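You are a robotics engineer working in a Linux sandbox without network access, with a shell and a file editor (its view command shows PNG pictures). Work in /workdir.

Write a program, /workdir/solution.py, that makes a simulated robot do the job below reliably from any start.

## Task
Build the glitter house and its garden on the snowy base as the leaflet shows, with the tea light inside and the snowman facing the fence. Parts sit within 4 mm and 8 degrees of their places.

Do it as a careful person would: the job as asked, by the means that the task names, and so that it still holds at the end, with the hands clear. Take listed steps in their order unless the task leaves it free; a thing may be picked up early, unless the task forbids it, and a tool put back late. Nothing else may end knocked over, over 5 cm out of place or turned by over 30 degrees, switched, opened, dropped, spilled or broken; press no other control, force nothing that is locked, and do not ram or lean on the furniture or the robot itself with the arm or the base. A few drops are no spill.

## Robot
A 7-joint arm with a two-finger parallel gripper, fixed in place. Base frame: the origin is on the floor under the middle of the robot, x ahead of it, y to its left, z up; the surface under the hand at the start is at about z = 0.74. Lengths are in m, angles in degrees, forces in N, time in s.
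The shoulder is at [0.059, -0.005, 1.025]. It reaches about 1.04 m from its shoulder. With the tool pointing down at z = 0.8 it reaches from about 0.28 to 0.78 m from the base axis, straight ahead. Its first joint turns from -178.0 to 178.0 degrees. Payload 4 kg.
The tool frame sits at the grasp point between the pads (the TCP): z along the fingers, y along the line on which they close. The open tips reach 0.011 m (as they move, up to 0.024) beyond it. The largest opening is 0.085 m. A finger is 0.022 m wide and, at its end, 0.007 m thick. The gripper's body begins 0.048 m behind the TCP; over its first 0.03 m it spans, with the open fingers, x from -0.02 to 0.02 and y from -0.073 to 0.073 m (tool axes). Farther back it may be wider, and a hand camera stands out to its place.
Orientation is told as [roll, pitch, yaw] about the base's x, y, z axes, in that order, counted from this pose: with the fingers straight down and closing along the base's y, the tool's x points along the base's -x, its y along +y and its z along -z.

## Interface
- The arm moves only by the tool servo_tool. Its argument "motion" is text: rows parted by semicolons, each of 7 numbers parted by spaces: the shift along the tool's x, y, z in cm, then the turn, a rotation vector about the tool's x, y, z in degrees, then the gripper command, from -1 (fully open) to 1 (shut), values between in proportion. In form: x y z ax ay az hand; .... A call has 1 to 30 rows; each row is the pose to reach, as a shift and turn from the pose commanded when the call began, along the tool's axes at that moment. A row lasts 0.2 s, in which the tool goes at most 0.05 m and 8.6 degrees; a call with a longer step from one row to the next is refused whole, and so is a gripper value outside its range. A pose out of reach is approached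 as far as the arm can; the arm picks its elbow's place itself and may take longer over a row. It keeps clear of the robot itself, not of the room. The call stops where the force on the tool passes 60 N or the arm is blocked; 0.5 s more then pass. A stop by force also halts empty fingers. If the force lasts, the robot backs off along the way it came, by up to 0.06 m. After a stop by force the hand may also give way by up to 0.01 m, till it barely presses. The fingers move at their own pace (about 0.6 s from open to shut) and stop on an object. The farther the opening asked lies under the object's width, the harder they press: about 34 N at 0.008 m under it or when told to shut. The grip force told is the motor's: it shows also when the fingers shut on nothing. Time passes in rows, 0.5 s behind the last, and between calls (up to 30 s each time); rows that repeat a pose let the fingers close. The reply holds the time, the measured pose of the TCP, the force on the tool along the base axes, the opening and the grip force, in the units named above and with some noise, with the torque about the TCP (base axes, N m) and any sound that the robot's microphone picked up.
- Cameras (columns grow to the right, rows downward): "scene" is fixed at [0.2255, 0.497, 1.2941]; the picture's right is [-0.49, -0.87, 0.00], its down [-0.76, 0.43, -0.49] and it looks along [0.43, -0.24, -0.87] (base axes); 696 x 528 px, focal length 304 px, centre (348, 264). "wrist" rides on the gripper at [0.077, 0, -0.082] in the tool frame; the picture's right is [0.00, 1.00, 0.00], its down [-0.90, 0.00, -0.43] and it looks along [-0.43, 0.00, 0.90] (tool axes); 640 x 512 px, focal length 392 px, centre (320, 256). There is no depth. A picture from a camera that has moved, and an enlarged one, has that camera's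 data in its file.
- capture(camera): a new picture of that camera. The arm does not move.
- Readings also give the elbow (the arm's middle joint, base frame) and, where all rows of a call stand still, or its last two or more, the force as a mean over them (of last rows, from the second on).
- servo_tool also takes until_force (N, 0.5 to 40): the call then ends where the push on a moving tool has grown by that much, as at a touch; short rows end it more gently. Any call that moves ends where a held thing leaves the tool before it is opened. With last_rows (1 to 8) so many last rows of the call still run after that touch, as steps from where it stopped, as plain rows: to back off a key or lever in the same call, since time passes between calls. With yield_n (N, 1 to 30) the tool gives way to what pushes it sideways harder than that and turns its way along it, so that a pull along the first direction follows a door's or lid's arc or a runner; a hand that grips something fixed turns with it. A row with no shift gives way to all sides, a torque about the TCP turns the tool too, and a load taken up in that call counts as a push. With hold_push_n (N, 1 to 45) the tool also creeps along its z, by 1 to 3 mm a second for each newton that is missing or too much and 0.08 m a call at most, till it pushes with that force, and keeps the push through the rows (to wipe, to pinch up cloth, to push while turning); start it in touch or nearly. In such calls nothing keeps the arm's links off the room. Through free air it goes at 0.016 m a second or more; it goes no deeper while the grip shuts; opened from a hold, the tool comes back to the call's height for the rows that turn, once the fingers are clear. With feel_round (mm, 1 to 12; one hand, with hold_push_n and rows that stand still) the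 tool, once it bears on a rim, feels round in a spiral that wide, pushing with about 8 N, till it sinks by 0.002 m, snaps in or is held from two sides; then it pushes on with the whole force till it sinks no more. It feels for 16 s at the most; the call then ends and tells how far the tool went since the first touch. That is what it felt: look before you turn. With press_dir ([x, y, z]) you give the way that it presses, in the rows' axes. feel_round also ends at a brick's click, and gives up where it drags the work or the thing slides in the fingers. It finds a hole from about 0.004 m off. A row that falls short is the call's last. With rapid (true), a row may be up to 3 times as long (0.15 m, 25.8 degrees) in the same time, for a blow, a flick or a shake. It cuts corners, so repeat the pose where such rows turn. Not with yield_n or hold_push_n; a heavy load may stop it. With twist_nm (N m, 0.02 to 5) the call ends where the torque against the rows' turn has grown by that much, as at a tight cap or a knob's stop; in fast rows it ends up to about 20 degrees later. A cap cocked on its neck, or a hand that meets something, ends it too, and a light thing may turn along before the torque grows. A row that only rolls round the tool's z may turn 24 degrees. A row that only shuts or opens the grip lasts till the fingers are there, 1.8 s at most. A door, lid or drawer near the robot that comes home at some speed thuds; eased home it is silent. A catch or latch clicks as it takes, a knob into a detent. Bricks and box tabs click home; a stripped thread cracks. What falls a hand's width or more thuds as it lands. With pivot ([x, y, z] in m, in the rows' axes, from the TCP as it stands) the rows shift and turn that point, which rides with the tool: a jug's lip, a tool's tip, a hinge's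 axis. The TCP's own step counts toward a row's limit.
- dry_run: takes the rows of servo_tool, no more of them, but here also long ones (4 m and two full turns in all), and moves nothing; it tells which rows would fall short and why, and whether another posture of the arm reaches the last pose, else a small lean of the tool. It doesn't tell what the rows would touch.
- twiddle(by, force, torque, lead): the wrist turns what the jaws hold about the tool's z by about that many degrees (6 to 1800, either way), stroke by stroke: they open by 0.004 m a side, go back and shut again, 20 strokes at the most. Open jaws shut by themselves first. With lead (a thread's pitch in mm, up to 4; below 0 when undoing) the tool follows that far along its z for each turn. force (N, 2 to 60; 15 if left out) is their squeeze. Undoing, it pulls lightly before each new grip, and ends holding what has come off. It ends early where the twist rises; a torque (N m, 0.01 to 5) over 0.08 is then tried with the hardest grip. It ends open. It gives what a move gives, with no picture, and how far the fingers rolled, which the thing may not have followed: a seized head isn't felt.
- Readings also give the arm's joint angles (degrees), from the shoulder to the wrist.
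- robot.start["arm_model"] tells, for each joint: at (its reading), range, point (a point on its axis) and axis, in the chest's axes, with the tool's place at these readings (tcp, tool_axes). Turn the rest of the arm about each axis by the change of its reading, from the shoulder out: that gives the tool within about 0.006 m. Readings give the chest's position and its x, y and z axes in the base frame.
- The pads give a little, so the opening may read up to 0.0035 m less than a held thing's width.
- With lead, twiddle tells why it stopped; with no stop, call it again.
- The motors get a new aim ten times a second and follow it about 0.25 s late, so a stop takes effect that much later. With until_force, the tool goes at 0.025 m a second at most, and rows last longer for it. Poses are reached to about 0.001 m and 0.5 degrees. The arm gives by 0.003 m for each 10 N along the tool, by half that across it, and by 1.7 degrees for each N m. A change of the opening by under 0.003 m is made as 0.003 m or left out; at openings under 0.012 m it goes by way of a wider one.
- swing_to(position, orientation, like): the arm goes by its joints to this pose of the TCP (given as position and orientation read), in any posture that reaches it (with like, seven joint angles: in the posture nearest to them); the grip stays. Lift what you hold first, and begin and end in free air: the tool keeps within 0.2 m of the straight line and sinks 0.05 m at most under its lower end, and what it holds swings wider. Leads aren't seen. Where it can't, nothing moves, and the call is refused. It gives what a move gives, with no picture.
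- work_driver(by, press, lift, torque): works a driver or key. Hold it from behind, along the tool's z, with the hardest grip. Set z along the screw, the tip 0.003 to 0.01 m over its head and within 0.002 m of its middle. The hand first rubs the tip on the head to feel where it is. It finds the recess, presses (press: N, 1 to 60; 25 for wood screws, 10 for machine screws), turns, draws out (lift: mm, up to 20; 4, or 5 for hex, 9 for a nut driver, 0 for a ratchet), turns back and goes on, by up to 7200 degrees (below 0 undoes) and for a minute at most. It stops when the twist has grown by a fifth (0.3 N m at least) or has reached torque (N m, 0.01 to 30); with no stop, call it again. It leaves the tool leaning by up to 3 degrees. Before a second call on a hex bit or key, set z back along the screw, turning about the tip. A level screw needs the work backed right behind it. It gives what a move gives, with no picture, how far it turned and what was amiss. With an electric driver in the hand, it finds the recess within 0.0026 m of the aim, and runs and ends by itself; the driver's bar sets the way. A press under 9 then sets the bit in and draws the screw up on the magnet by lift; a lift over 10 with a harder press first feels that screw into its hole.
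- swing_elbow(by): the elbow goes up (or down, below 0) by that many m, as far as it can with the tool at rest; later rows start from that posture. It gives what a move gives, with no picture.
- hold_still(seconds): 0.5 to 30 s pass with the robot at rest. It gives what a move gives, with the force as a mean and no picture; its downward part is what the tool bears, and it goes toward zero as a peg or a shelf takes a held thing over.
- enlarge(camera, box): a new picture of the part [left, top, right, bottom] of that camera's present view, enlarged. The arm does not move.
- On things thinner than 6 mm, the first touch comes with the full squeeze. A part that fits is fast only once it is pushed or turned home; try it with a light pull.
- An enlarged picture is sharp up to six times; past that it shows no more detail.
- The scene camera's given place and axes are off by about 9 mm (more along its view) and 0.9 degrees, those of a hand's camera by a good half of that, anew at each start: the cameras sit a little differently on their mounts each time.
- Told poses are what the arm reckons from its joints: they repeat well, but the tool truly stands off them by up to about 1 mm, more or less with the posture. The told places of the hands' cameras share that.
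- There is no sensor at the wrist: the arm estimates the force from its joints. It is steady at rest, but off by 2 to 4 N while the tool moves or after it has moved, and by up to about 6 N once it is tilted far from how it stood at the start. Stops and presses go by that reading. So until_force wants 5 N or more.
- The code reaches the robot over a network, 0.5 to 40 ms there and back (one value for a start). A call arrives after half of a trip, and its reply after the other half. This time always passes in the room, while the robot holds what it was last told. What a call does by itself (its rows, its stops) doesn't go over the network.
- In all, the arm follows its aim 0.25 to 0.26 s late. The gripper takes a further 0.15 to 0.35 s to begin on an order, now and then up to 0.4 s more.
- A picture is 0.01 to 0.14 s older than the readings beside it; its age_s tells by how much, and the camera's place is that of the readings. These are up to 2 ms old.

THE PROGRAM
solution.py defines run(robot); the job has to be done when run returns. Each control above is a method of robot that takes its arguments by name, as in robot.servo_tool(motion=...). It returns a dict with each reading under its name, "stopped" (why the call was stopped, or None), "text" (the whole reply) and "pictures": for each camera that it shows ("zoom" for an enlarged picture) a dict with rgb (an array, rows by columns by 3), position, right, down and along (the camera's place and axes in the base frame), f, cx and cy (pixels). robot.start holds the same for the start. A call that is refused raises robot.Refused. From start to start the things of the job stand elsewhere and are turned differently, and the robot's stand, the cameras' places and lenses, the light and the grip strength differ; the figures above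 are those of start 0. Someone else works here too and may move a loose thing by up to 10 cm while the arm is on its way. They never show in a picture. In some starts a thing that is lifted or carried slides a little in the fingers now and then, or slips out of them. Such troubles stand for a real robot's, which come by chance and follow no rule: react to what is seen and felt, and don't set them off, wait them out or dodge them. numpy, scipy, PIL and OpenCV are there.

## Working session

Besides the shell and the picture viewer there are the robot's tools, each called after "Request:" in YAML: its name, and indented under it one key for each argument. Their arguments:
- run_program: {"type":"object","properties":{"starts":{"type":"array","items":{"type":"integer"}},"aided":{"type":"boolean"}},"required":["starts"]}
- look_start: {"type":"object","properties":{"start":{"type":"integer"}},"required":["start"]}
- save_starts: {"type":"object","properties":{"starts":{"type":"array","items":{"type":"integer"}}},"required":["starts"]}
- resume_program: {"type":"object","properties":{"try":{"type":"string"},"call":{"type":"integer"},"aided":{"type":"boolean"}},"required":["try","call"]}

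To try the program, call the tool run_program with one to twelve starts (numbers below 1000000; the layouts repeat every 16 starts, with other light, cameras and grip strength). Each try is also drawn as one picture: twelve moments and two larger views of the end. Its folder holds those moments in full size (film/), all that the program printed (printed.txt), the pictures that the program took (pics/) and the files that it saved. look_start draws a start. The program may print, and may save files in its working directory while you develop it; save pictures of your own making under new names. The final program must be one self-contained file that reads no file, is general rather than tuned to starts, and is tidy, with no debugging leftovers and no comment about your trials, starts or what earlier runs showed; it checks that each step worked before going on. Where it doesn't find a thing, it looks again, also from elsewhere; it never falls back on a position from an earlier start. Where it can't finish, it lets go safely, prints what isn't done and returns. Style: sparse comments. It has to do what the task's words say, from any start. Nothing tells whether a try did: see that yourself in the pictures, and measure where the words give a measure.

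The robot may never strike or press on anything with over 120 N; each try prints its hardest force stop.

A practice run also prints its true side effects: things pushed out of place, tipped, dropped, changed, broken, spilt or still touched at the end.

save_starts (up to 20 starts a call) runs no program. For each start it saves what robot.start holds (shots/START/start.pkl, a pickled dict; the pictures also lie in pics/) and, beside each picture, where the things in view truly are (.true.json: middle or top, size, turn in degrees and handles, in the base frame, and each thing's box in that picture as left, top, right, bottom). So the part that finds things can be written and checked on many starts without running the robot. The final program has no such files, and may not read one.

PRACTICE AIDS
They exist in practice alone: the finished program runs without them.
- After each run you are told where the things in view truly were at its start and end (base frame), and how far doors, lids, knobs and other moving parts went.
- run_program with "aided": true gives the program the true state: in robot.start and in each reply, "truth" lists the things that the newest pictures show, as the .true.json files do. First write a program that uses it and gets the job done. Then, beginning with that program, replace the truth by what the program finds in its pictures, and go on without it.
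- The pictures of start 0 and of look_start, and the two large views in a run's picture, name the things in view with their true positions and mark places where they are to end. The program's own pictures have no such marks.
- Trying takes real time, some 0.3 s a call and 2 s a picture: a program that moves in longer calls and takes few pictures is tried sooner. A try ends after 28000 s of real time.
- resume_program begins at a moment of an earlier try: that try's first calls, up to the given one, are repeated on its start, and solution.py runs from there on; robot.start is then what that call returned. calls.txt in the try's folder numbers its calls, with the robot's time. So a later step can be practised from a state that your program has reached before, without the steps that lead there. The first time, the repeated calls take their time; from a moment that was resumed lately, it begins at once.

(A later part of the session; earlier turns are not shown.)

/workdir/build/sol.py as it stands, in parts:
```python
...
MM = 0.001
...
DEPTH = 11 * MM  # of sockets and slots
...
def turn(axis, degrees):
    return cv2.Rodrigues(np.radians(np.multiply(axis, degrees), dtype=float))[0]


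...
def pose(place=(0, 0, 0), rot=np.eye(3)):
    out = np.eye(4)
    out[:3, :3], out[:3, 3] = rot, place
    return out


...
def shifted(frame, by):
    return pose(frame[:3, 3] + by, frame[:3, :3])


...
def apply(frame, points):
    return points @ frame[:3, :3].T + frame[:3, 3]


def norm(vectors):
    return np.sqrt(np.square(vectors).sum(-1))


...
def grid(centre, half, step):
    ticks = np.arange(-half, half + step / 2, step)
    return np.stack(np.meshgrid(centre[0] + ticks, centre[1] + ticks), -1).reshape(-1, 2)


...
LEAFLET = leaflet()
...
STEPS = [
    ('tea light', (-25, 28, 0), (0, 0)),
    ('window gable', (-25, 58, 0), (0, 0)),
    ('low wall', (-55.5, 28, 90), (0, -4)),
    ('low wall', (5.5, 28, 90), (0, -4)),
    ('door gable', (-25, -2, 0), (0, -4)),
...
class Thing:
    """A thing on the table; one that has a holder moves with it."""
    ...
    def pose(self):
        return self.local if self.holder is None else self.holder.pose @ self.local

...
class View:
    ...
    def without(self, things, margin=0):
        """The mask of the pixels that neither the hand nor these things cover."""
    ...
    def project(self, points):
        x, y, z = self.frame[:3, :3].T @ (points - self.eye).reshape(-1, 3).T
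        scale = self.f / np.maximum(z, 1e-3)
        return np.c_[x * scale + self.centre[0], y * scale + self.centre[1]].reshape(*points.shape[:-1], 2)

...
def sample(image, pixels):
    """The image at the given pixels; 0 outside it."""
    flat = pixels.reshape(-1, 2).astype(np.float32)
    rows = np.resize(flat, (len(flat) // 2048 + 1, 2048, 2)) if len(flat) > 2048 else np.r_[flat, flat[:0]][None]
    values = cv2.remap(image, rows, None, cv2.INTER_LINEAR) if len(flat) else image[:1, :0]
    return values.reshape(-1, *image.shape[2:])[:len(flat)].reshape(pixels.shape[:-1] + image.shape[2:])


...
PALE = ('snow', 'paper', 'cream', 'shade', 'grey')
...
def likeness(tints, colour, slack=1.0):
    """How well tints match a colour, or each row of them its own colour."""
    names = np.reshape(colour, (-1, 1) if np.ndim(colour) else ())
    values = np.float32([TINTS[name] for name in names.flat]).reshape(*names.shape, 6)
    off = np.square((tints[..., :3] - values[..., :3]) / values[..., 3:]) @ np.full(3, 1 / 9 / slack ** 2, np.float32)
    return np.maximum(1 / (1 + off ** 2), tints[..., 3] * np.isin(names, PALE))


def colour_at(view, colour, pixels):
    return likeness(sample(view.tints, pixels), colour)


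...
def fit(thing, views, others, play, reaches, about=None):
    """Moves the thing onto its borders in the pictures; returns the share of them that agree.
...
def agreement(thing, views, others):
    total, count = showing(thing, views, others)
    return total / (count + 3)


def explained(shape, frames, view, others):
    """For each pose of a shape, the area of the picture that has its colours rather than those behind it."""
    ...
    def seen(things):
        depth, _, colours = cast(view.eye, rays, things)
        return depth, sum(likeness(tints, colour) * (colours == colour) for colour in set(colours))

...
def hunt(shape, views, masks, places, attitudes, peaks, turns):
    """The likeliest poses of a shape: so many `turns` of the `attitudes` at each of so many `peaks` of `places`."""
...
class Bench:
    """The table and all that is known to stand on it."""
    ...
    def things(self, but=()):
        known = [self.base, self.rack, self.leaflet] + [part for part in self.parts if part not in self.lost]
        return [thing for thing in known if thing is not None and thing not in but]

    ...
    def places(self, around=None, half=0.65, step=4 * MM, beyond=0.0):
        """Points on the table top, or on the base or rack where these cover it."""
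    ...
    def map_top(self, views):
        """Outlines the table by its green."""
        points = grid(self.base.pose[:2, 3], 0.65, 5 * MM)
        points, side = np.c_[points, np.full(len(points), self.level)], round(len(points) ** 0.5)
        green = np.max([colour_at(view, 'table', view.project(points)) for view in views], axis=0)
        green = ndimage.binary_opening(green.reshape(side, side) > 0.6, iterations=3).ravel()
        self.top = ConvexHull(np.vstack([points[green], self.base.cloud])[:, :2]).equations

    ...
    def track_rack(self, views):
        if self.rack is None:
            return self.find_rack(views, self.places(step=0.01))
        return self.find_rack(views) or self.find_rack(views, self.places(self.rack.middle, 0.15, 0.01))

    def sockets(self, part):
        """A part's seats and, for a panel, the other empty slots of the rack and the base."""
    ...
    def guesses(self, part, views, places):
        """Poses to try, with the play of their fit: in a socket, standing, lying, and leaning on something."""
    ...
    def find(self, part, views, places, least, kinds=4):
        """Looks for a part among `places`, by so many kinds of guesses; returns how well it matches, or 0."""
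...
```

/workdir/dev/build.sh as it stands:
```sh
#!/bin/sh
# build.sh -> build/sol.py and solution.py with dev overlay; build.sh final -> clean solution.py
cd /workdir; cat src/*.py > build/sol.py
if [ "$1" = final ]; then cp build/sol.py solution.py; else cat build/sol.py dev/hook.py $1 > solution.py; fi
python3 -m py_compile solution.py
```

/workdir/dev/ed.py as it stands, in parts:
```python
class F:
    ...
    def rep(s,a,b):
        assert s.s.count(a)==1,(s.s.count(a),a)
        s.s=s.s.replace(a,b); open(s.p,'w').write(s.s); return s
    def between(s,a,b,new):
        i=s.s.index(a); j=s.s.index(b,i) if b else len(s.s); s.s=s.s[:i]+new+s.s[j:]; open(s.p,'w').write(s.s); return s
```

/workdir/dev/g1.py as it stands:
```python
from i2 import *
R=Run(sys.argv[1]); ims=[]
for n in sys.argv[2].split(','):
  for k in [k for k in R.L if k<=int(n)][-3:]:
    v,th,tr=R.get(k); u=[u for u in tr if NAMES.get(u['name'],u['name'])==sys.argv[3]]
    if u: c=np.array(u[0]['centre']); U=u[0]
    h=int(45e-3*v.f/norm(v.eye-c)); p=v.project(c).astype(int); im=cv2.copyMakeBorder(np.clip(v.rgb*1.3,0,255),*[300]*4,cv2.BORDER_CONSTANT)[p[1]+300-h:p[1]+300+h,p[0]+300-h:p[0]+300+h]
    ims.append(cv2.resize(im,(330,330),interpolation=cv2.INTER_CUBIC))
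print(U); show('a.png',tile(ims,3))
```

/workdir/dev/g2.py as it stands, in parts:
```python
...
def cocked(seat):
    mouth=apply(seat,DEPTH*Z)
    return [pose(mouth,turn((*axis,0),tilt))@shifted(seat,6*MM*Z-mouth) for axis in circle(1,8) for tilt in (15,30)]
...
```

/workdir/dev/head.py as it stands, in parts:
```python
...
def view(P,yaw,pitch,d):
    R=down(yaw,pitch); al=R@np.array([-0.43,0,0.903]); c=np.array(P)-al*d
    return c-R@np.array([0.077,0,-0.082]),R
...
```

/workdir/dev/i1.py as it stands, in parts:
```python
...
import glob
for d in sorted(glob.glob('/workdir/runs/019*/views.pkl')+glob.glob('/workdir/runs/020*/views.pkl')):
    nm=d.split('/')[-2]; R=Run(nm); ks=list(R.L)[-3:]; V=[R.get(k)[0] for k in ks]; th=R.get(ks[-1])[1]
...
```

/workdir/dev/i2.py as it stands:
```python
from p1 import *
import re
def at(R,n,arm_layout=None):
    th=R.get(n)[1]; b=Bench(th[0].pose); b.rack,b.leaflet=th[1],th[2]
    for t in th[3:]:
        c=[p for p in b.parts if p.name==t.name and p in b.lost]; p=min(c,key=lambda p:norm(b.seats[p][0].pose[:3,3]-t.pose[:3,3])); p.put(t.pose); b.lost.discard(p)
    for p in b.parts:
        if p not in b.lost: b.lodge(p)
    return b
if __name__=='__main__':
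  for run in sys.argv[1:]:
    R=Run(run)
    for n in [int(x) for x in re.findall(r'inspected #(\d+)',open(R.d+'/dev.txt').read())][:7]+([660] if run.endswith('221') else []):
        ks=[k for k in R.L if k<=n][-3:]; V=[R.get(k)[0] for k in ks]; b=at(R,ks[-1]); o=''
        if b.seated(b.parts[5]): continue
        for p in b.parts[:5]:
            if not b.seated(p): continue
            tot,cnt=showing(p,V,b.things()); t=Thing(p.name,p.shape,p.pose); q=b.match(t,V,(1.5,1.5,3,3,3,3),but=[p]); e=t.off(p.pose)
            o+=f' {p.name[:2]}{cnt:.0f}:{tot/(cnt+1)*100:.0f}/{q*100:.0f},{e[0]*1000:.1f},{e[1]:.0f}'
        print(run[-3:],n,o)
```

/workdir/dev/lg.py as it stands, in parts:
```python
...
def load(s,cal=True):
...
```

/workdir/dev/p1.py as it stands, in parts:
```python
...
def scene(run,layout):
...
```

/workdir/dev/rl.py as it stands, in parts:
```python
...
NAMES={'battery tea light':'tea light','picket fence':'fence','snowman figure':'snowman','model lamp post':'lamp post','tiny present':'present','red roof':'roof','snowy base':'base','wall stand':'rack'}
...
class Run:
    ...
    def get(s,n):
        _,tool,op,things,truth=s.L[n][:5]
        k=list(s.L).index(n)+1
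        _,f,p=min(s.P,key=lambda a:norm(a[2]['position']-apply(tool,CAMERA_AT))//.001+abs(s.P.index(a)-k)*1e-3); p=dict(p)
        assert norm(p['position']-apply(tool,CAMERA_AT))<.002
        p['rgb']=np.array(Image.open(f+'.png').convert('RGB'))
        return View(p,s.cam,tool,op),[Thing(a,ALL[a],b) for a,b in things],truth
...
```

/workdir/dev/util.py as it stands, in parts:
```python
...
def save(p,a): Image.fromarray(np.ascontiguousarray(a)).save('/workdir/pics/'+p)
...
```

```bash
cd /workdir/dev; cp -r ../src src_d; cat ed.py; ls ../runs/*/finds.pkl; cat > f2.py <<'E'
from i2 import *
# f2.py names : redo the first wide find of each search, for these parts
import glob
for d in sorted(glob.glob('/workdir/runs/*/finds.pkl')):
    run=d.split('/')[-2]; R=None; seen=[]
    for i,ks,c,n,o,fr in pickle.load(open(d,'rb')):
        name=STEPS[i][0]
        if not any(name.startswith(x) for x in sys.argv[1:]) or len(ks)!=3 or n<2000: continue
        if R is None: R=Run(run); top=scene(run,int(run.split('start')[1])%16)[1].top
        u=[u for u in R.get(ks[-1])[2] if NAMES.get(u['name'],u['name'])==name]
        if not u: continue
        key=(i,tuple(np.round(min(u,key=lambda u:norm(u['centre']-c))['centre'],2)))
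        if key in seen: continue
        seen.append(key); V=[R.get(k)[0] for k in ks]; b=at(R,ks[-1]); b.top=top; p=b.parts[i]
        if p not in b.lost: p=next(x for x in b.parts if x.name==name and x in b.lost)
        t=time.process_time(); places=b.places(c,.16)
        q=b.find(p,V,places,.45,kinds=3) or b.find(p,V,places,.04)
        if q: u=min(u,key=lambda u:norm(u['centre']-p.middle)); print(run[-8:],ks[-1],name,'%.2f'%q,'err %.0f'%(norm(apply(p.pose,p.shape.middle*Z)-u['centre'])*1000),'tilt %.0f/%s'%(p.tilt,u['tilt']),'z',u['centre'][2],'%.0fs'%(time.process_time()-t),flush=True)
        else: print(run[-8:],ks[-1],name,'none',[(x['tilt'],x['centre'][2]) for x in u],flush=True)
E
time python3 f2.py snow tea lamp present
```

```text
class F:
    def __init__(s,n): import glob; s.p=glob.glob(f'/workdir/src/{n}_*.py')[0]; s.s=open(s.p).read()
    def rep(s,a,b):
        assert s.s.count(a)==1,(s.s.count(a),a)
        s.s=s.s.replace(a,b); open(s.p,'w').write(s.s); return s
    def between(s,a,b,new):
        i=s.s.index(a); j=s.s.index(b,i) if b else len(s.s); s.s=s.s[:i]+new+s.s[j:]; open(s.p,'w').write(s.s); return s
../runs/016_start18/finds.pkl
../runs/016_start21/finds.pkl
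../runs/016_start25/finds.pkl
../runs/016_start31/finds.pkl
../runs/017_start21/finds.pkl
../runs/017_start31/finds.pkl
../runs/018_start21/finds.pkl
../runs/018_start31/finds.pkl
../runs/019_start200/finds.pkl
../runs/019_start201/finds.pkl
../runs/019_start203/finds.pkl
../runs/019_start204/finds.pkl
../runs/020_start208/finds.pkl
../runs/020_start209/finds.pkl
../runs/020_start210/finds.pkl
../runs/020_start211/finds.pkl
../runs/020_start212/finds.pkl
../runs/020_start213/finds.pkl
../runs/021_start214/finds.pkl
../runs/021_start215/finds.pkl
../runs/021_start218/finds.pkl
../runs/021_start221/finds.pkl
_start18 873 present 0.69 err 1 tilt 90/90 z 0.75 2s
_start18 950 snowman 0.13 err 50 tilt 94/98 z 0.77 21s
_start18 983 lamp post 0.76 err 1 tilt 0/0 z 0.775 0s
_start21 483 present 0.61 err 1 tilt 90/90 z 0.75 1s
_start21 587 snowman 0.43 err 1 tilt 0/0 z 0.788 21s
_start21 694 lamp post 0.80 err 1 tilt 0/0 z 0.775 0s
_start25 45 tea light 0.72 err 3 tilt 0/0 z 0.778 2s
_start25 406 present 0.81 err 4 tilt 0/0 z 0.76 0s
_start25 438 snowman 0.70 err 2 tilt 0/0 z 0.771 5s
_start25 493 lamp post 0.77 err 3 tilt 0/0 z 0.793 0s
_start31 807 lamp post 0.74 err 2 tilt 0/0 z 0.781 2s
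start214 41 tea light 0.68 err 1 tilt 0/0 z 0.778 2s
start214 690 present 0.74 err 1 tilt 0/0 z 0.754 1s
start214 766 snowman 0.24 err 88 tilt 84/17 z 0.783 22s
start214 1224 lamp post 0.77 err 2 tilt 0/0 z 0.781 0s
start215 40 tea light 0.90 err 1 tilt 0/0 z 0.76 0s
start215 476 present 0.67 err 1 tilt 90/90 z 0.768 2s
start215 588 snowman 0.70 err 1 tilt 98/98 z 0.752 5s
start215 692 lamp post 0.59 err 1 tilt 90/91 z 0.749 2s
start218 373 tea light 0.43 err 2 tilt 0/0 z 0.766 11s
start218 644 present 0.76 err 1 tilt 0/0 z 0.754 0s
start218 722 snowman 0.26 err 80 tilt 84/29 z 0.783 20s
start218 1170 lamp post 0.76 err 1 tilt 0/0 z 0.781 0s
start221 617 present 0.75 err 2 tilt 0/0 z 0.754 0s
start221 674 tea light 0.45 err 3 tilt 0/0 z 0.766 12s
start221 1265 snowman 0.59 err 3 tilt 0/0 z 0.776 5s
start221 1310 lamp post 0.78 err 2 tilt 91/91 z 0.749 1s
real	2m23.139s
user	2m29.289s
sys	0m0.982s
```

```bash
cd /workdir/dev; cat > /tmp/e.py <<'E'
import sys; sys.path.insert(0,'/workdir/dev')
from ed import F
F('d').rep('''def hunt(shape, views, masks, places, attitudes, peaks, turns):
    """The likeliest poses of a shape: so many `turns` of the `attitudes` at each of so many `peaks` of `places`."""
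''','''def hunt(shape, views, masks, places, attitudes, peaks, turns):
    """The likeliest poses of a shape: so many `turns` of the `attitudes` at each of so many `peaks` of `places`.

    Each view has two masks: where to look, and where the base is, on which pale colours tell little.
    """
''').rep('''    for view, mask in zip(views, masks):
        size''','''    for view, (mask, snow) in zip(views, masks):
        size''').rep('''        standing_out = [image - mask * 0.8 * cv2.blur(image, wide) / (cv2.blur(mask, wide) + 0.01) for image in images]
''','''        usual = [np.maximum(cv2.blur(image, wide) / (cv2.blur(mask, wide) + 0.01), snow[::2, ::2] * (colour in PALE))
                 for image, colour in zip(images, colours)]
        standing_out = [image - 0.8 * mask * level for image, level in zip(images, usual)]
''').rep('''np.dstack([np.max(images, axis=0), mask]), narrow),''','''np.dstack([np.max(standing_out, axis=0), mask]), narrow),''').rep('''def tumbled(shape):''','''def cocked(seat):
    """Poses of a part that leans in the mouth of its socket."""
    mouth = apply(seat, DEPTH * Z)
    return [pose(mouth, turn((*axis, 0), tilt)) @ shifted(seat, 6 * MM * Z - mouth)
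            for axis in circle(1, 8) for tilt in (15, 30)]


def tumbled(shape):''')
F('e').rep('''    def find_leaflet(self''','''    def masks(self, views, but):
        return [(view.without(self.things(but), 1), 1 - view.without([self.base], 2)) for view in views]

    def find_leaflet(self''').rep('''            masks = [view.without(self.things(but)) for view in views]
''','''            masks = self.masks(views, but)
''').rep('''        masks = [view.without(self.things([part, self.base, self.rack]), 1) for view in views]
''','''        masks = self.masks(views, [part, self.base, self.rack])
''').rep('''        levels = np.arange(-6 * MM, shape.radius + 0.03, 6 * MM)
        places = (places[::2] + levels[:, None, None] * Z).reshape(-1, 3)
        yield hunt(shape, views, masks, places, tumbled(shape), 2, 10), (5, 5, 5, 12, 12, 12)
''','''        leaning = sorted(cocked(sockets[0]), key=lambda frame: -agreement(Thing('', shape, frame), views, others))[:2]
        levels = np.arange(-6 * MM, shape.radius + 0.03, 6 * MM)
        places = (places[::2] + levels[:, None, None] * Z).reshape(-1, 3)
        yield leaning + hunt(shape, views, masks, places, tumbled(shape), 2, 10), (5, 5, 5, 12, 12, 12)
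''')
E
python3 /tmp/e.py; ./build.sh; time python3 f2.py snow tea lamp present
```

```text
_start18 873 present 0.69 err 1 tilt 90/90 z 0.75 2s
_start18 950 snowman 0.13 err 49 tilt 98/98 z 0.77 23s
_start18 983 lamp post 0.76 err 1 tilt 0/0 z 0.775 0s
_start21 483 present 0.61 err 1 tilt 90/90 z 0.75 2s
_start21 587 snowman 0.25 err 14 tilt 35/0 z 0.788 23s
_start21 694 lamp post 0.80 err 1 tilt 0/0 z 0.775 0s
_start25 45 tea light 0.72 err 3 tilt 0/0 z 0.778 1s
_start25 406 present 0.81 err 4 tilt 0/0 z 0.76 0s
_start25 438 snowman 0.70 err 2 tilt 0/0 z 0.771 6s
_start25 493 lamp post 0.77 err 3 tilt 0/0 z 0.793 0s
_start31 807 lamp post 0.74 err 2 tilt 0/0 z 0.781 2s
start214 41 tea light 0.68 err 1 tilt 0/0 z 0.778 2s
start214 690 present 0.74 err 1 tilt 0/0 z 0.754 2s
start214 766 snowman 0.63 err 1 tilt 19/17 z 0.783 24s
start214 1224 lamp post 0.77 err 2 tilt 0/0 z 0.781 0s
start215 40 tea light 0.90 err 1 tilt 0/0 z 0.76 0s
start215 476 present 0.67 err 1 tilt 90/90 z 0.768 2s
start215 588 snowman 0.70 err 1 tilt 98/98 z 0.752 5s
start215 692 lamp post 0.59 err 1 tilt 90/91 z 0.749 2s
start218 373 tea light 0.43 err 2 tilt 0/0 z 0.766 13s
start218 644 present 0.76 err 1 tilt 0/0 z 0.754 0s
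start218 722 snowman 0.56 err 1 tilt 31/29 z 0.783 24s
start218 1170 lamp post 0.76 err 1 tilt 0/0 z 0.781 0s
start221 617 present 0.75 err 2 tilt 0/0 z 0.754 0s
start221 674 tea light 0.45 err 3 tilt 0/0 z 0.766 15s
start221 1265 snowman 0.59 err 3 tilt 0/0 z 0.776 6s
start221 1310 lamp post 0.78 err 2 tilt 91/91 z 0.749 1s
real	2m39.992s
user	2m46.752s
sys	0m0.972s
```

```bash
cd /workdir/dev; python3 g1.py 016_start18 950 snowman; cp ../pics/a.png ../pics/b.png; python3 g1.py 016_start21 587 snowman; python3 -c "
from PIL import Image; import numpy as np
Image.fromarray(np.vstack([np.array(Image.open('/workdir/pics/'+x)) for x in ('b.png','a.png')])).save('/workdir/pics/a.png')"
```

```text
{'name': 'snowman figure', 'centre': [0.461, 0.341, 0.77], 'size': [0.025, 0.025, 0.061], 'yaw': -7.0, 'tilt': 98, 'foot_top_z': [0.749, 0.791]}
{'name': 'snowman figure', 'centre': [0.463, 0.423, 0.788], 'size': [0.025, 0.025, 0.061], 'yaw': -16.0, 'tilt': 0, 'foot_top_z': [0.758, 0.819]}
```

View /workdir/pics/a.png

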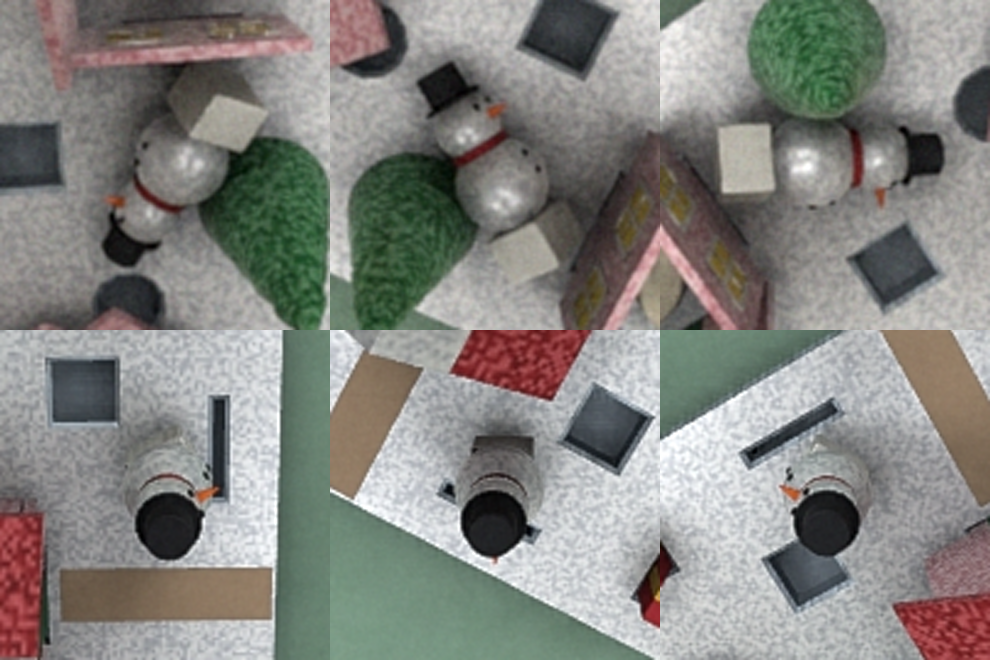

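```bash
cd /workdir/dev; cat > g3.py <<'E'
from i2 import *
for run,lay,n in (('016_start18',2,950),('016_start21',5,587),('021_start215',7,588)):
    R=Run(run); ks=[k for k in R.L if k<=n][-3:]; V=[R.get(k)[0] for k in ks]; b=at(R,ks[-1]); b.top=scene(run,lay)[1].top; p=b.parts[10]; b.lost.add(p); others=b.things([p])
    u=[u for u in R.get(ks[-1])[2] if 'snowman' in u['name']][0]; c=np.array(u['centre'])
    for kind,(G,play) in enumerate(b.guesses(p,V,b.places(c,.16))):
        if kind==3: break
        print(run,kind)
        for g in G:
            tr=Thing('snowman',p.shape,g); e0=norm(tr.middle-c); s=fit(tr,V,others,play,(8,6,4,3,2,2)); a=agreement(tr,V,others)
            print('   e0 %.0f -> %.0f share %.2f agree %.2f E %.0f'%(e0*1000,norm(tr.middle-c)*1000,s,a,sum(explained(p.shape,[tr.pose],v,others) for v in V)[0]))
    print([ (col,np.median(colour_at(V[0],col,V[0].project(c+grid((0,0),.003,.001)@np.eye(3)[:2])))) for col in ('snow','grey')])
E
python3 g3.py
```

```text
016_start18 0
016_start18 1
   e0 63 -> 64 share 0.11 agree 0.24 E -294
   e0 34 -> 32 share 0.09 agree 0.08 E -173
   e0 77 -> 81 share 0.14 agree 0.29 E -302
   e0 181 -> 183 share 0.09 agree 0.25 E 174
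016_start18 2
   e0 52 -> 49 share 0.21 agree 0.67 E 236
   e0 48 -> 50 share 0.19 agree 0.58 E 207
   e0 48 -> 50 share 0.19 agree 0.58 E 207
   e0 48 -> 50 share 0.19 agree 0.58 E 208
   e0 46 -> 47 share 0.13 agree 0.37 E -278
   e0 48 -> 51 share 0.18 agree 0.57 E 181
   e0 48 -> 51 share 0.18 agree 0.57 E 181
   e0 49 -> 45 share 0.19 agree 0.68 E -11
   e0 24 -> 20 share 0.19 agree 0.58 E 64
   e0 20 -> 19 share 0.21 agree 0.59 E 58
[('snow', np.float32(0.9795863)), ('grey', np.float32(0.6511121))]
016_start21 0
016_start21 1
   e0 202 -> 204 share 0.12 agree 0.66 E -108
   e0 202 -> 204 share 0.12 agree 0.66 E -108
   e0 190 -> 197 share 0.06 agree 0.33 E 201
   e0 190 -> 197 share 0.06 agree 0.33 E 201
016_start21 2
   e0 205 -> 204 share 0.21 agree 0.73 E 61
   e0 206 -> 205 share 0.14 agree 0.66 E -171
   e0 204 -> 201 share 0.15 agree 0.69 E 6
   e0 208 -> 205 share 0.13 agree 0.66 E -172
   e0 206 -> 204 share 0.11 agree 0.65 E -158
   e0 208 -> 205 share 0.14 agree 0.66 E -179
   e0 202 -> 201 share 0.17 agree 0.70 E 19
   e0 204 -> 204 share 0.16 agree 0.69 E -66
   e0 102 -> 102 share 0.20 agree 0.64 E -108
   e0 91 -> 92 share 0.17 agree 0.59 E -123
[('snow', np.float32(0.17363934)), ('grey', np.float32(0.2175222))]
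021_start215 0
021_start215 1
   e0 23 -> 25 share 0.15 agree 0.55 E 323
   e0 19 -> 19 share 0.19 agree 0.57 E 329
   e0 168 -> 170 share 0.12 agree 0.29 E 157
   e0 117 -> 113 share 0.03 agree 0.08 E -408
021_start215 2
   e0 2 -> 2 share 0.83 agree 0.87 E 1226
   e0 1 -> 1 share 0.64 agree 0.85 E 1148
   e0 1 -> 1 share 0.83 agree 0.87 E 1215
   e0 1 -> 1 share 0.73 agree 0.86 E 1209
   e0 9 -> 2 share 0.80 agree 0.87 E 1202
   e0 9 -> 2 share 0.83 agree 0.87 E 1226
   e0 9 -> 1 share 0.83 agree 0.87 E 1215
   e0 9 -> 1 share 0.73 agree 0.86 E 1162
   e0 210 -> 211 share 0.17 agree 0.68 E -91
   e0 210 -> 217 share 0.26 agree 0.61 E -97
[('snow', np.float32(0.9948954)), ('grey', np.float32(0.47377777))]
```

```bash
cd /workdir/dev; cat > /tmp/e.py <<'E'
import sys; sys.path.insert(0,'/workdir/dev')
from ed import F
F('d').between('''        images = [likeness(tints, colour) * mask for colour in colours]
''','''        nearby += sample(''','''        bare, images = 0.05 + 0.3 * likeness(tints, 'table'), []
        for colour in colours:
            image, dull = likeness(tints, colour), snow[::2, ::2] * (colour in PALE)
            usual = np.maximum(cv2.blur(image * mask, wide) / (cv2.blur(mask, wide) + 0.01), dull)
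            weight = mask * (1 - 0.85 * dull)
            images.append(np.dstack([(image - 0.8 * usual - bare) * weight, weight]))
        maps.append([cv2.blur(image, (2, 2)) for image in images])
''').rep('''np.dstack([np.max(standing_out, axis=0), mask]), narrow),
                         view''','''np.max(images, axis=0), narrow), view''')
E
python3 /tmp/e.py; ./build.sh; python3 g3.py
```

```text
016_start18 0
016_start18 1
   e0 63 -> 64 share 0.11 agree 0.24 E -294
   e0 55 -> 52 share 0.20 agree 0.24 E -203
   e0 65 -> 67 share 0.17 agree 0.30 E -196
   e0 65 -> 67 share 0.17 agree 0.30 E -196
016_start18 2
   e0 47 -> 47 share 0.12 agree 0.37 E -299
   e0 48 -> 50 share 0.20 agree 0.66 E 230
   e0 49 -> 51 share 0.12 agree 0.31 E -283
   e0 4 -> 3 share 0.65 agree 0.84 E 260
   e0 4 -> 3 share 0.65 agree 0.85 E 257
   e0 49 -> 51 share 0.16 agree 0.44 E -62
   e0 49 -> 51 share 0.16 agree 0.32 E -231
   e0 49 -> 51 share 0.16 agree 0.32 E -231
   e0 4 -> 2 share 0.61 agree 0.85 E 256
   e0 8 -> 2 share 0.59 agree 0.85 E 252
[('snow', np.float32(0.9795863)), ('grey', np.float32(0.6511121))]
016_start21 0
016_start21 1
   e0 0 -> 1 share 0.60 agree 0.86 E 338
   e0 207 -> 206 share 0.17 agree 0.67 E -14
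   e0 207 -> 206 share 0.17 agree 0.67 E -14
   e0 205 -> 205 share 0.14 agree 0.65 E -97
016_start21 2
   e0 205 -> 204 share 0.21 agree 0.73 E 61
   e0 205 -> 204 share 0.21 agree 0.73 E 61
   e0 206 -> 205 share 0.14 agree 0.66 E -171
   e0 98 -> 92 share 0.16 agree 0.60 E -126
   e0 204 -> 201 share 0.15 agree 0.69 E 6
   e0 204 -> 201 share 0.15 agree 0.69 E 6
   e0 204 -> 201 share 0.15 agree 0.69 E 6
   e0 208 -> 205 share 0.13 agree 0.66 E -172
   e0 207 -> 205 share 0.15 agree 0.74 E 53
   e0 207 -> 205 share 0.15 agree 0.74 E 53
[('snow', np.float32(0.17363934)), ('grey', np.float32(0.2175222))]
021_start215 0
021_start215 1
   e0 23 -> 25 share 0.15 agree 0.55 E 323
   e0 19 -> 19 share 0.19 agree 0.57 E 329
   e0 216 -> 217 share 0.18 agree 0.66 E -75
   e0 216 -> 216 share 0.19 agree 0.66 E -75
021_start215 2
   e0 2 -> 2 share 0.83 agree 0.87 E 1226
   e0 1 -> 1 share 0.64 agree 0.85 E 1148
   e0 1 -> 1 share 0.83 agree 0.87 E 1215
   e0 1 -> 1 share 0.73 agree 0.86 E 1209
   e0 9 -> 2 share 0.80 agree 0.87 E 1202
   e0 9 -> 2 share 0.83 agree 0.87 E 1226
   e0 9 -> 1 share 0.83 agree 0.87 E 1215
   e0 9 -> 1 share 0.73 agree 0.86 E 1162
   e0 210 -> 211 share 0.17 agree 0.68 E -91
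   e0 216 -> 224 share 0.35 agree 0.61 E -84
[('snow', np.float32(0.9948954)), ('grey', np.float32(0.47377777))]
```

```bash
cd /workdir/dev; cat > s5.py <<'E'
from i2 import *
import glob
for d in sorted(glob.glob('/workdir/runs/0'+sys.argv[1]+'*/views.pkl')):
    run=d.split('/')[-2]; R=Run(run); V=[R.get(k)[0] for k in list(R.L)[:9]]; n=[k for k,l in R.L.items() if len(l[3])==17][0]; D=dict(R.L[n][3])
    T={}
    for k in list(R.L)[:9]:
        for u in R.L[k][4]: T[NAMES.get(u['name'],u['name'])]=u
    b=Bench(D['base']); b.leaflet=Thing('leaflet',LEAFLET,D['leaflet']); b.map_top(V[:6]); b.track_rack(V); o=f'{run[-8:]} rack {b.rack and norm(b.rack.pose[:3,3]-D["rack"][:3,3])*1000:.0f}'
    for p in sorted(b.lost,key=lambda p:(-p.shape.radius,p.name)):
        q=b.find(p,V,b.places(),least=.28,kinds=2); o+=f' {p.name[:3]} {q:.2f}/{norm((p.middle-T[p.name]["centre"])[:2])*1000 if q else -1:.0f}'
    print(o,flush=True)
E
(python3 s5.py '1[69]' > /tmp/s5a; python3 s5.py '2' >> /tmp/s5a) & python3 f2.py snow tea > /tmp/f2a; wait; cat /tmp/s5a /tmp/f2a
```

```text
_start18 rack 0 roo 0.84/1 gre 0.87/1 gol 0.92/2 lam 0.69/1 sno 0.64/1 blu 0.87/1 tea 0.89/2 pre 0.73/1
_start21 rack 0 roo 0.87/1 gre 0.92/1 gol 0.90/1 lam 0.70/1 sno 0.71/2 blu 0.79/1 tea 0.86/1 pre 0.69/1
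_start25 rack 0 roo 0.90/1 gre 0.87/1 gol 0.89/0 lam 0.71/1 sno 0.68/1 blu 0.86/1 tea 0.90/1 pre 0.68/0
_start31 rack 0 roo 0.88/1 gre 0.87/1 gol 0.91/1 lam 0.74/1 sno 0.65/1 blu 0.77/1 tea 0.84/1 pre 0.65/0
start200 rack 0 roo 0.85/0 gre 0.90/0 gol 0.90/0 lam 0.64/1 sno 0.58/2 blu 0.83/1 tea 0.85/1 pre 0.58/1
start201 rack 0 roo 0.84/1 gre 0.88/1 gol 0.81/1 lam 0.65/1 sno 0.47/1 blu 0.81/1 tea 0.71/1 pre 0.63/1
start203 rack 0 roo 0.86/1 gre 0.90/1 gol 0.90/1 lam 0.74/1 sno 0.68/1 blu 0.81/1 tea 0.89/1 pre 0.66/2
start204 rack 0 roo 0.89/0 gre 0.86/1 gol 0.86/1 lam 0.63/1 sno 0.72/1 blu 0.83/0 tea 0.83/1 pre 0.68/0
start208 rack 0 roo 0.84/1 gre 0.88/1 gol 0.88/1 lam 0.75/1 sno 0.76/2 blu 0.89/2 tea 0.89/1 pre 0.78/2
start209 rack 0 roo 0.88/0 gre 0.87/1 gol 0.88/1 lam 0.72/0 sno 0.72/1 blu 0.86/0 tea 0.91/1 pre 0.70/1
start210 rack 0 roo 0.85/1 gre 0.89/1 gol 0.93/0 lam 0.66/0 sno 0.65/1 blu 0.84/1 tea 0.93/0 pre 0.68/0
start211 rack 0 roo 0.89/2 gre 0.91/1 gol 0.90/2 lam 0.75/2 sno 0.73/2 blu 0.88/2 tea 0.91/1 pre 0.00/-1
start212 rack 0 roo 0.82/0 gre 0.90/1 gol 0.89/1 lam 0.76/1 sno 0.73/1 blu 0.88/1 tea 0.82/2 pre 0.70/1
start213 rack 0 roo 0.84/1 gre 0.90/1 gol 0.90/1 lam 0.71/1 sno 0.68/1 blu 0.73/1 tea 0.84/1 pre 0.67/1
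start214 rack 0 roo 0.85/1 gre 0.91/0 gol 0.90/0 lam 0.77/1 sno 0.71/2 blu 0.88/1 tea 0.91/1 pre 0.67/1
start215 rack 0 roo 0.79/2 gre 0.89/1 gol 0.88/1 lam 0.71/1 sno 0.66/1 blu 0.80/2 tea 0.85/1 pre 0.65/2
start218 rack 0 roo 0.83/1 gre 0.92/0 gol 0.91/1 lam 0.73/1 sno 0.67/1 blu 0.89/0 tea 0.89/1 pre 0.63/1
start221 rack 0 roo 0.89/1 gre 0.91/0 gol 0.90/1 lam 0.00/-1 sno 0.67/1 blu 0.84/1 tea 0.90/1 pre 0.69/1
_start18 950 snowman 0.57 err 2 tilt 98/98 z 0.77 6s
_start21 587 snowman 0.46 err 1 tilt 4/0 z 0.788 22s
_start25 45 tea light 0.72 err 3 tilt 0/0 z 0.778 1s
_start25 438 snowman 0.70 err 2 tilt 0/0 z 0.771 5s
start214 41 tea light 0.68 err 1 tilt 0/0 z 0.778 2s
start214 766 snowman 0.63 err 1 tilt 19/17 z 0.783 22s
start215 40 tea light 0.90 err 1 tilt 0/0 z 0.76 0s
start215 588 snowman 0.70 err 1 tilt 98/98 z 0.752 5s
start218 373 tea light 0.43 err 2 tilt 0/0 z 0.766 14s
start218 722 snowman 0.56 err 1 tilt 31/29 z 0.783 23s
start221 674 tea light 0.45 err 3 tilt 0/0 z 0.766 17s
start221 1265 snowman 0.59 err 3 tilt 0/0 z 0.776 5s
```

```bash
cd /workdir; grep -h '^survey' runs/02[01]*/dev.txt; dev/build.sh
```

```text
survey #19 15s mount [-4.5 2.6 -9.8] lost [] leaflet True [1.0 0.4 0.5] yaw -0.2 tilt 0.0/0
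survey #19 16s mount [-2.5 -1.6 1.3] lost [] leaflet True [-0.2 0.0 -0.5] yaw -0.4 tilt 0.0/0
survey #20 16s mount [-0.1 2.8 -2.0] lost [] leaflet True [0.4 -0.1 -0.7] yaw 0.2 tilt 0.0/0
survey #46 20s mount [4.0 -1.4 -0.4] lost [] leaflet True [0.5 1.4 1.5] yaw 0.3 tilt 0.0/0
survey #19 16s mount [-1.5 -3.1 -1.4] lost [] leaflet True [-0.5 -1.5 -0.0] yaw 0.3 tilt 0.0/0
survey #19 17s mount [3.7 -2.8 -0.9] lost [] leaflet True [-0.7 0.6 -0.9] yaw -0.2 tilt 0.0/0
survey #19 16s mount [-0.0 -2.4 0.3] lost [] leaflet True [1.0 0.4 0.2] yaw 0.4 tilt 0.0/0
survey #19 17s mount [3.9 2.0 -3.6] lost [] leaflet True [0.6 -0.6 -0.3] yaw -0.4 tilt 0.0/0
survey #19 16s mount [-3.8 4.5 5.4] lost [] leaflet True [-0.1 -0.5 0.3] yaw -0.1 tilt 0.0/0
survey #20 16s mount [2.9 2.7 -11.0] lost [] leaflet True [-0.1 1.0 1.9] yaw 0.5 tilt 0.0/0
```

Request:
run_program:
  starts: [230,231,234,237,238,239]
  aided: true

```text
start 230: the program ran to its end; ended at 631 s after 371 calls; force stops 0; side effects: none; picture: runs/022_start230/film.png
truly, at the start (base frame, m): snowy base middle [0.488, 0.464, 0.749], turned -31.0 degrees; picket fence middle [0.208, 0.558, 0.765], turned -40.0 degrees; picket fence middle [0.237, 0.593, 0.765], turned -40.0 degrees; low wall middle [0.267, 0.629, 0.774], turned -40.0 degrees; low wall middle [0.296, 0.664, 0.774], turned -40.0 degrees; door gable middle [0.326, 0.7, 0.792], turned -40.0 degrees; window gable middle [0.355, 0.735, 0.792], turned -40.0 degrees; battery tea light middle [0.481, 0.261, 0.76], turned -158.0 degrees; green tree middle [0.339, 0.378, 0.785], turned -80.0 degrees; gold tree middle [0.691, 0.236, 0.777], turned -91.0 degrees; blue tree middle [0.237, 0.45, 0.77], turned 47.0 degrees; snowman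 figure middle [0.586, 0.247, 0.77], turned 115.0 degrees; model lamp post middle [0.418, 0.323, 0.775], turned 32.0 degrees; tiny present middle [0.575, 0.317, 0.754], turned -148.0 degrees; red roof middle [0.684, 0.365, 0.774], turned -47.0 degrees; wall stand middle [0.281, 0.646, 0.749], turned -40.0 degrees
truly, at the end (base frame, m): snowy base middle [0.489, 0.465, 0.749], turned -30.0 degrees; picket fence middle [0.479, 0.404, 0.765], turned -30.0 degrees; picket fence middle [0.397, 0.452, 0.765], turned -31.0 degrees; low wall middle [0.455, 0.517, 0.774], turned -120.0 degrees; door gable middle [0.466, 0.476, 0.792], turned -30.0 degrees; green tree middle [0.561, 0.478, 0.791], turned 55.0 degrees; gold tree middle [0.569, 0.428, 0.783], turned 103.0 degrees; blue tree middle [0.433, 0.551, 0.776], turned 18.0 degrees; snowman figure middle [0.514, 0.429, 0.776], turned -32.0 degrees; model lamp post middle [0.404, 0.496, 0.781], turned 1.0 degrees; tiny present middle [0.538, 0.378, 0.76], turned 150.0 degrees; red roof middle [0.482, 0.502, 0.83], turned -30.0 degrees; glitter house leaflet middle [0.659, 0.615, 0.873], turned -47.0 degrees; wall stand middle [0.282, 0.646, 0.749], turned -40.0 degrees
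The house and its garden are built.

start 231: the program ran to its end; ended at 599 s after 360 calls; force stops 0; side effects: none; picture: runs/022_start231/film.png
truly, at the start (base frame, m): snowy base middle [0.435, 0.452, 0.749], turned -30.0 degrees; picket fence middle [0.151, 0.533, 0.765], turned -58.0 degrees; picket fence middle [0.19, 0.558, 0.765], turned -58.0 degrees; low wall middle [0.229, 0.582, 0.774], turned -58.0 degrees; low wall middle [0.268, 0.606, 0.774], turned -58.0 degrees; door gable middle [0.307, 0.631, 0.792], turned -58.0 degrees; window gable middle [0.346, 0.655, 0.792], turned -58.0 degrees; battery tea light middle [0.363, 0.262, 0.76], turned -88.0 degrees; green tree middle [0.614, 0.378, 0.785], turned 36.0 degrees; gold tree middle [0.496, 0.154, 0.777], turned -83.0 degrees; blue tree middle [0.654, 0.311, 0.77], turned 34.0 degrees; snowman figure middle [0.53, 0.242, 0.77], turned -48.0 degrees; model lamp post middle [0.571, 0.111, 0.775], turned 8.0 degrees; tiny present middle [0.483, 0.271, 0.754], turned -14.0 degrees; red roof middle [0.744, 0.367, 0.774], turned 141.0 degrees; glitter house leaflet middle [0.586, 0.63, 0.873], turned -46.0 degrees
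truly, at the end (base frame, m): snowy base middle [0.434, 0.453, 0.749], turned -30.0 degrees; picket fence middle [0.424, 0.391, 0.765], turned -30.0 degrees; picket fence middle [0.343, 0.439, 0.765], turned -30.0 degrees; low wall middle [0.453, 0.474, 0.774], turned -120.0 degrees; door gable middle [0.412, 0.464, 0.792], turned -30.0 degrees; green tree middle [0.507, 0.466, 0.791], turned 53.0 degrees; gold tree middle [0.515, 0.415, 0.783], turned -113.0 degrees; blue tree middle [0.378, 0.539, 0.776], turned 4.0 degrees; snowman figure middle [0.46, 0.417, 0.776], turned -29.0 degrees; model lamp post middle [0.35, 0.483, 0.781], turned -157.0 degrees; tiny present middle [0.484, 0.366, 0.76], turned 60.0 degrees; red roof middle [0.427, 0.49, 0.83], turned 150.0 degrees; glitter house leaflet middle [0.586, 0.63, 0.873], turned -46.0 degrees; wall stand middle [0.249, 0.595, 0.749], turned -58.0 degrees
The house and its garden are built.

start 234: the program ran to its end; ended at 708 s after 403 calls; force stops 0; side effects: none; picture: runs/022_start234/film.png
truly, at the start (base frame, m): snowy base middle [0.334, 0.512, 0.749], turned -43.0 degrees; picket fence middle [0.071, 0.598, 0.765], turned -48.0 degrees; picket fence middle [0.105, 0.628, 0.765], turned -48.0 degrees; low wall middle [0.139, 0.659, 0.774], turned -48.0 degrees; low wall middle [0.174, 0.69, 0.774], turned -48.0 degrees; door gable middle [0.208, 0.72, 0.792], turned -48.0 degrees; window gable middle [0.242, 0.751, 0.792], turned -48.0 degrees; battery tea light middle [0.505, 0.441, 0.76], turned -121.0 degrees; green tree middle [0.45, 0.37, 0.785], turned -168.0 degrees; gold tree middle [0.461, 0.545, 0.777], turned -136.0 degrees; blue tree middle [0.275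, 0.383, 0.77], turned 150.0 degrees; snowman figure middle [0.32, 0.343, 0.77], turned 108.0 degrees; model lamp post middle [0.256, 0.326, 0.775], turned -47.0 degrees; tiny present middle [0.486, 0.214, 0.754], turned -110.0 degrees; red roof middle [0.654, 0.46, 0.774], turned 124.0 degrees; wall stand middle [0.157, 0.674, 0.749], turned -48.0 degrees
truly, at the end (base frame, m): snowy base middle [0.336, 0.514, 0.749], turned -43.0 degrees; picket fence middle [0.313, 0.457, 0.765], turned -43.0 degrees; picket fence middle [0.244, 0.52, 0.765], turned -43.0 degrees; door gable middle [0.317, 0.529, 0.792], turned -43.0 degrees; green tree middle [0.41, 0.511, 0.791], turned -151.0 degrees; gold tree middle [0.406, 0.461, 0.783], turned -179.0 degrees; blue tree middle [0.3, 0.611, 0.776], turned 78.0 degrees; snowman figure middle [0.354, 0.474, 0.776], turned -44.0 degrees; model lamp post middle [0.261, 0.562, 0.781], turned -89.0 degrees; tiny present middle [0.366, 0.419, 0.76], turned 137.0 degrees; red roof middle [0.337, 0.552, 0.83], turned 137.0 degrees; glitter house leaflet middle [0.495, 0.707, 0.873], turned -42.0 degrees; wall stand middle [0.158, 0.674, 0.749], turned -48.0 degrees
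The house and its garden are built.

start 237: the program ran to its end; ended at 698 s after 409 calls; force stops 0; side effects: none; picture: runs/022_start237/film.png
truly, at the start (base frame, m): snowy base middle [0.418, 0.423, 0.749], turned -47.0 degrees; picket fence middle [0.158, 0.476, 0.765], turned -47.0 degrees; picket fence middle [0.192, 0.507, 0.765], turned -47.0 degrees; low wall middle [0.225, 0.539, 0.774], turned -47.0 degrees; low wall middle [0.259, 0.57, 0.774], turned -47.0 degrees; door gable middle [0.292, 0.602, 0.792], turned -47.0 degrees; window gable middle [0.326, 0.633, 0.792], turned -47.0 degrees; battery tea light middle [0.518, 0.196, 0.76], turned -73.0 degrees; green tree middle [0.54, 0.087, 0.785], turned 2.0 degrees; gold tree middle [0.325, 0.339, 0.777], turned -97.0 degrees; blue tree middle [0.606, 0.215, 0.77], turned 85.0 degrees; snowman figure middle [0.715, 0.257, 0.77], turned -67.0 degrees; model lamp post middle [0.774, 0.34, 0.775], turned 147.0 degrees; tiny present middle [0.502, 0.284, 0.754], turned 26.0 degrees; red roof middle [0.58, 0.328, 0.774], turned -47.0 degrees; wall stand middle [0.242, 0.554, 0.749], turned -47.0 degrees
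truly, at the end (base frame, m): snowy base middle [0.418, 0.423, 0.749], turned -47.0 degrees; picket fence middle [0.391, 0.368, 0.765], turned -47.0 degrees; picket fence middle [0.327, 0.436, 0.765], turned -46.0 degrees; door gable middle [0.399, 0.441, 0.792], turned -46.0 degrees; green tree middle [0.492, 0.416, 0.791], turned 31.0 degrees; gold tree middle [0.484, 0.365, 0.783], turned -145.0 degrees; blue tree middle [0.388, 0.522, 0.776], turned 37.0 degrees; snowman figure middle [0.433, 0.382, 0.776], turned -45.0 degrees; model lamp post middle [0.346, 0.477, 0.781], turned 101.0 degrees; tiny present middle [0.441, 0.327, 0.76], turned 44.0 degrees; red roof middle [0.422, 0.462, 0.83], turned -47.0 degrees; glitter house leaflet middle [0.602, 0.588, 0.873], turned -47.0 degrees; wall stand middle [0.242, 0.555, 0.749], turned -47.0 degrees
The house and its garden are built.

start 238: the program ran to its end; ended at 686 s after 399 calls; force stops 0; side effects: none; picture: runs/022_start238/film.png
truly, at the start (base frame, m): snowy base middle [0.414, 0.371, 0.749], turned -45.0 degrees; picket fence middle [0.179, 0.433, 0.765], turned -45.0 degrees; picket fence middle [0.211, 0.466, 0.765], turned -45.0 degrees; low wall middle [0.243, 0.498, 0.774], turned -45.0 degrees; low wall middle [0.275, 0.531, 0.774], turned -45.0 degrees; door gable middle [0.308, 0.564, 0.792], turned -45.0 degrees; window gable middle [0.34, 0.597, 0.792], turned -45.0 degrees; battery tea light middle [0.479, 0.082, 0.76], turned 6.0 degrees; green tree middle [0.59, 0.335, 0.785], turned -98.0 degrees; gold tree middle [0.486, 0.209, 0.777], turned 27.0 degrees; blue tree middle [0.459, 0.477, 0.77], turned 127.0 degrees; snowman figure middle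 [0.557, 0.207, 0.77], turned 50.0 degrees; model lamp post middle [0.349, 0.267, 0.775], turned 161.0 degrees; tiny present middle [0.666, 0.138, 0.754], turned 95.0 degrees; red roof middle [0.642, 0.258, 0.774], turned -32.0 degrees; wall stand middle [0.259, 0.515, 0.749], turned -45.0 degrees
truly, at the end (base frame, m): snowy base middle [0.414, 0.371, 0.749], turned -45.0 degrees; picket fence middle [0.388, 0.315, 0.765], turned -45.0 degrees; picket fence middle [0.322, 0.381, 0.765], turned -45.0 degrees; low wall middle [0.395, 0.431, 0.774], turned -135.0 degrees; door gable middle [0.395, 0.388, 0.792], turned -44.0 degrees; green tree middle [0.487, 0.366, 0.791], turned -83.0 degrees; gold tree middle [0.482, 0.315, 0.783], turned -17.0 degrees; blue tree middle [0.381, 0.469, 0.776], turned 36.0 degrees; snowman figure middle [0.43, 0.33, 0.776], turned -46.0 degrees; model lamp post middle [0.34, 0.422, 0.781], turned 116.0 degrees; tiny present middle [0.44, 0.275, 0.76], turned 45.0 degrees; red roof middle [0.416, 0.409, 0.83], turned -45.0 degrees; wall stand middle [0.259, 0.514, 0.749], turned -44.0 degrees; glitter house leaflet middle [0.619, 0.532, 0.873], turned -44.0 degrees
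present: it is not between the fingers
The house and its garden are built.

start 239: the program ran to its end; ended at 610 s after 368 calls; force stops 0; side effects: none; picture: runs/022_start239/film.png
truly, at the start (base frame, m): snowy base middle [0.561, 0.477, 0.749], turned -38.0 degrees; picket fence middle [0.29, 0.518, 0.765], turned -46.0 degrees; picket fence middle [0.324, 0.55, 0.765], turned -46.0 degrees; low wall middle [0.357, 0.582, 0.774], turned -46.0 degrees; low wall middle [0.39, 0.614, 0.774], turned -46.0 degrees; door gable middle [0.423, 0.646, 0.792], turned -46.0 degrees; window gable middle [0.456, 0.678, 0.792], turned -46.0 degrees; battery tea light middle [0.591, 0.276, 0.76], turned 132.0 degrees; green tree middle [0.745, 0.387, 0.785], turned -78.0 degrees; gold tree middle [0.677, 0.321, 0.777], turned 82.0 degrees; blue tree middle [0.667, 0.242, 0.77], turned -151.0 degrees; snowman figure middle [0.479, 0.272, 0.77], turned 15.0 degrees; model lamp post middle [0.431, 0.434, 0.775], turned 118.0 degrees; tiny present middle [0.469, 0.346, 0.754], turned 153.0 degrees; red roof middle [0.628, 0.147, 0.774], turned 61.0 degrees; wall stand middle [0.373, 0.598, 0.749], turned -46.0 degrees
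truly, at the end (base frame, m): snowy base middle [0.561, 0.478, 0.749], turned -38.0 degrees; picket fence middle [0.543, 0.419, 0.765], turned -38.0 degrees; picket fence middle [0.468, 0.477, 0.765], turned -38.0 degrees; door gable middle [0.54, 0.492, 0.792], turned -38.0 degrees; green tree middle [0.635, 0.481, 0.791], turned -26.0 degrees; gold tree middle [0.636, 0.43, 0.783], turned 103.0 degrees; blue tree middle [0.518, 0.571, 0.776], turned -143.0 degrees; snowman figure middle [0.582, 0.439, 0.776], turned -37.0 degrees; model lamp post middle [0.482, 0.52, 0.781], turned 80.0 degrees; tiny present middle [0.598, 0.386, 0.76], turned 142.0 degrees; red roof middle [0.559, 0.516, 0.83], turned 142.0 degrees; glitter house leaflet middle [0.717, 0.633, 0.873], turned -48.0 degrees; wall stand middle [0.374, 0.598, 0.749], turned -46.0 degrees
The house and its garden are built.
```

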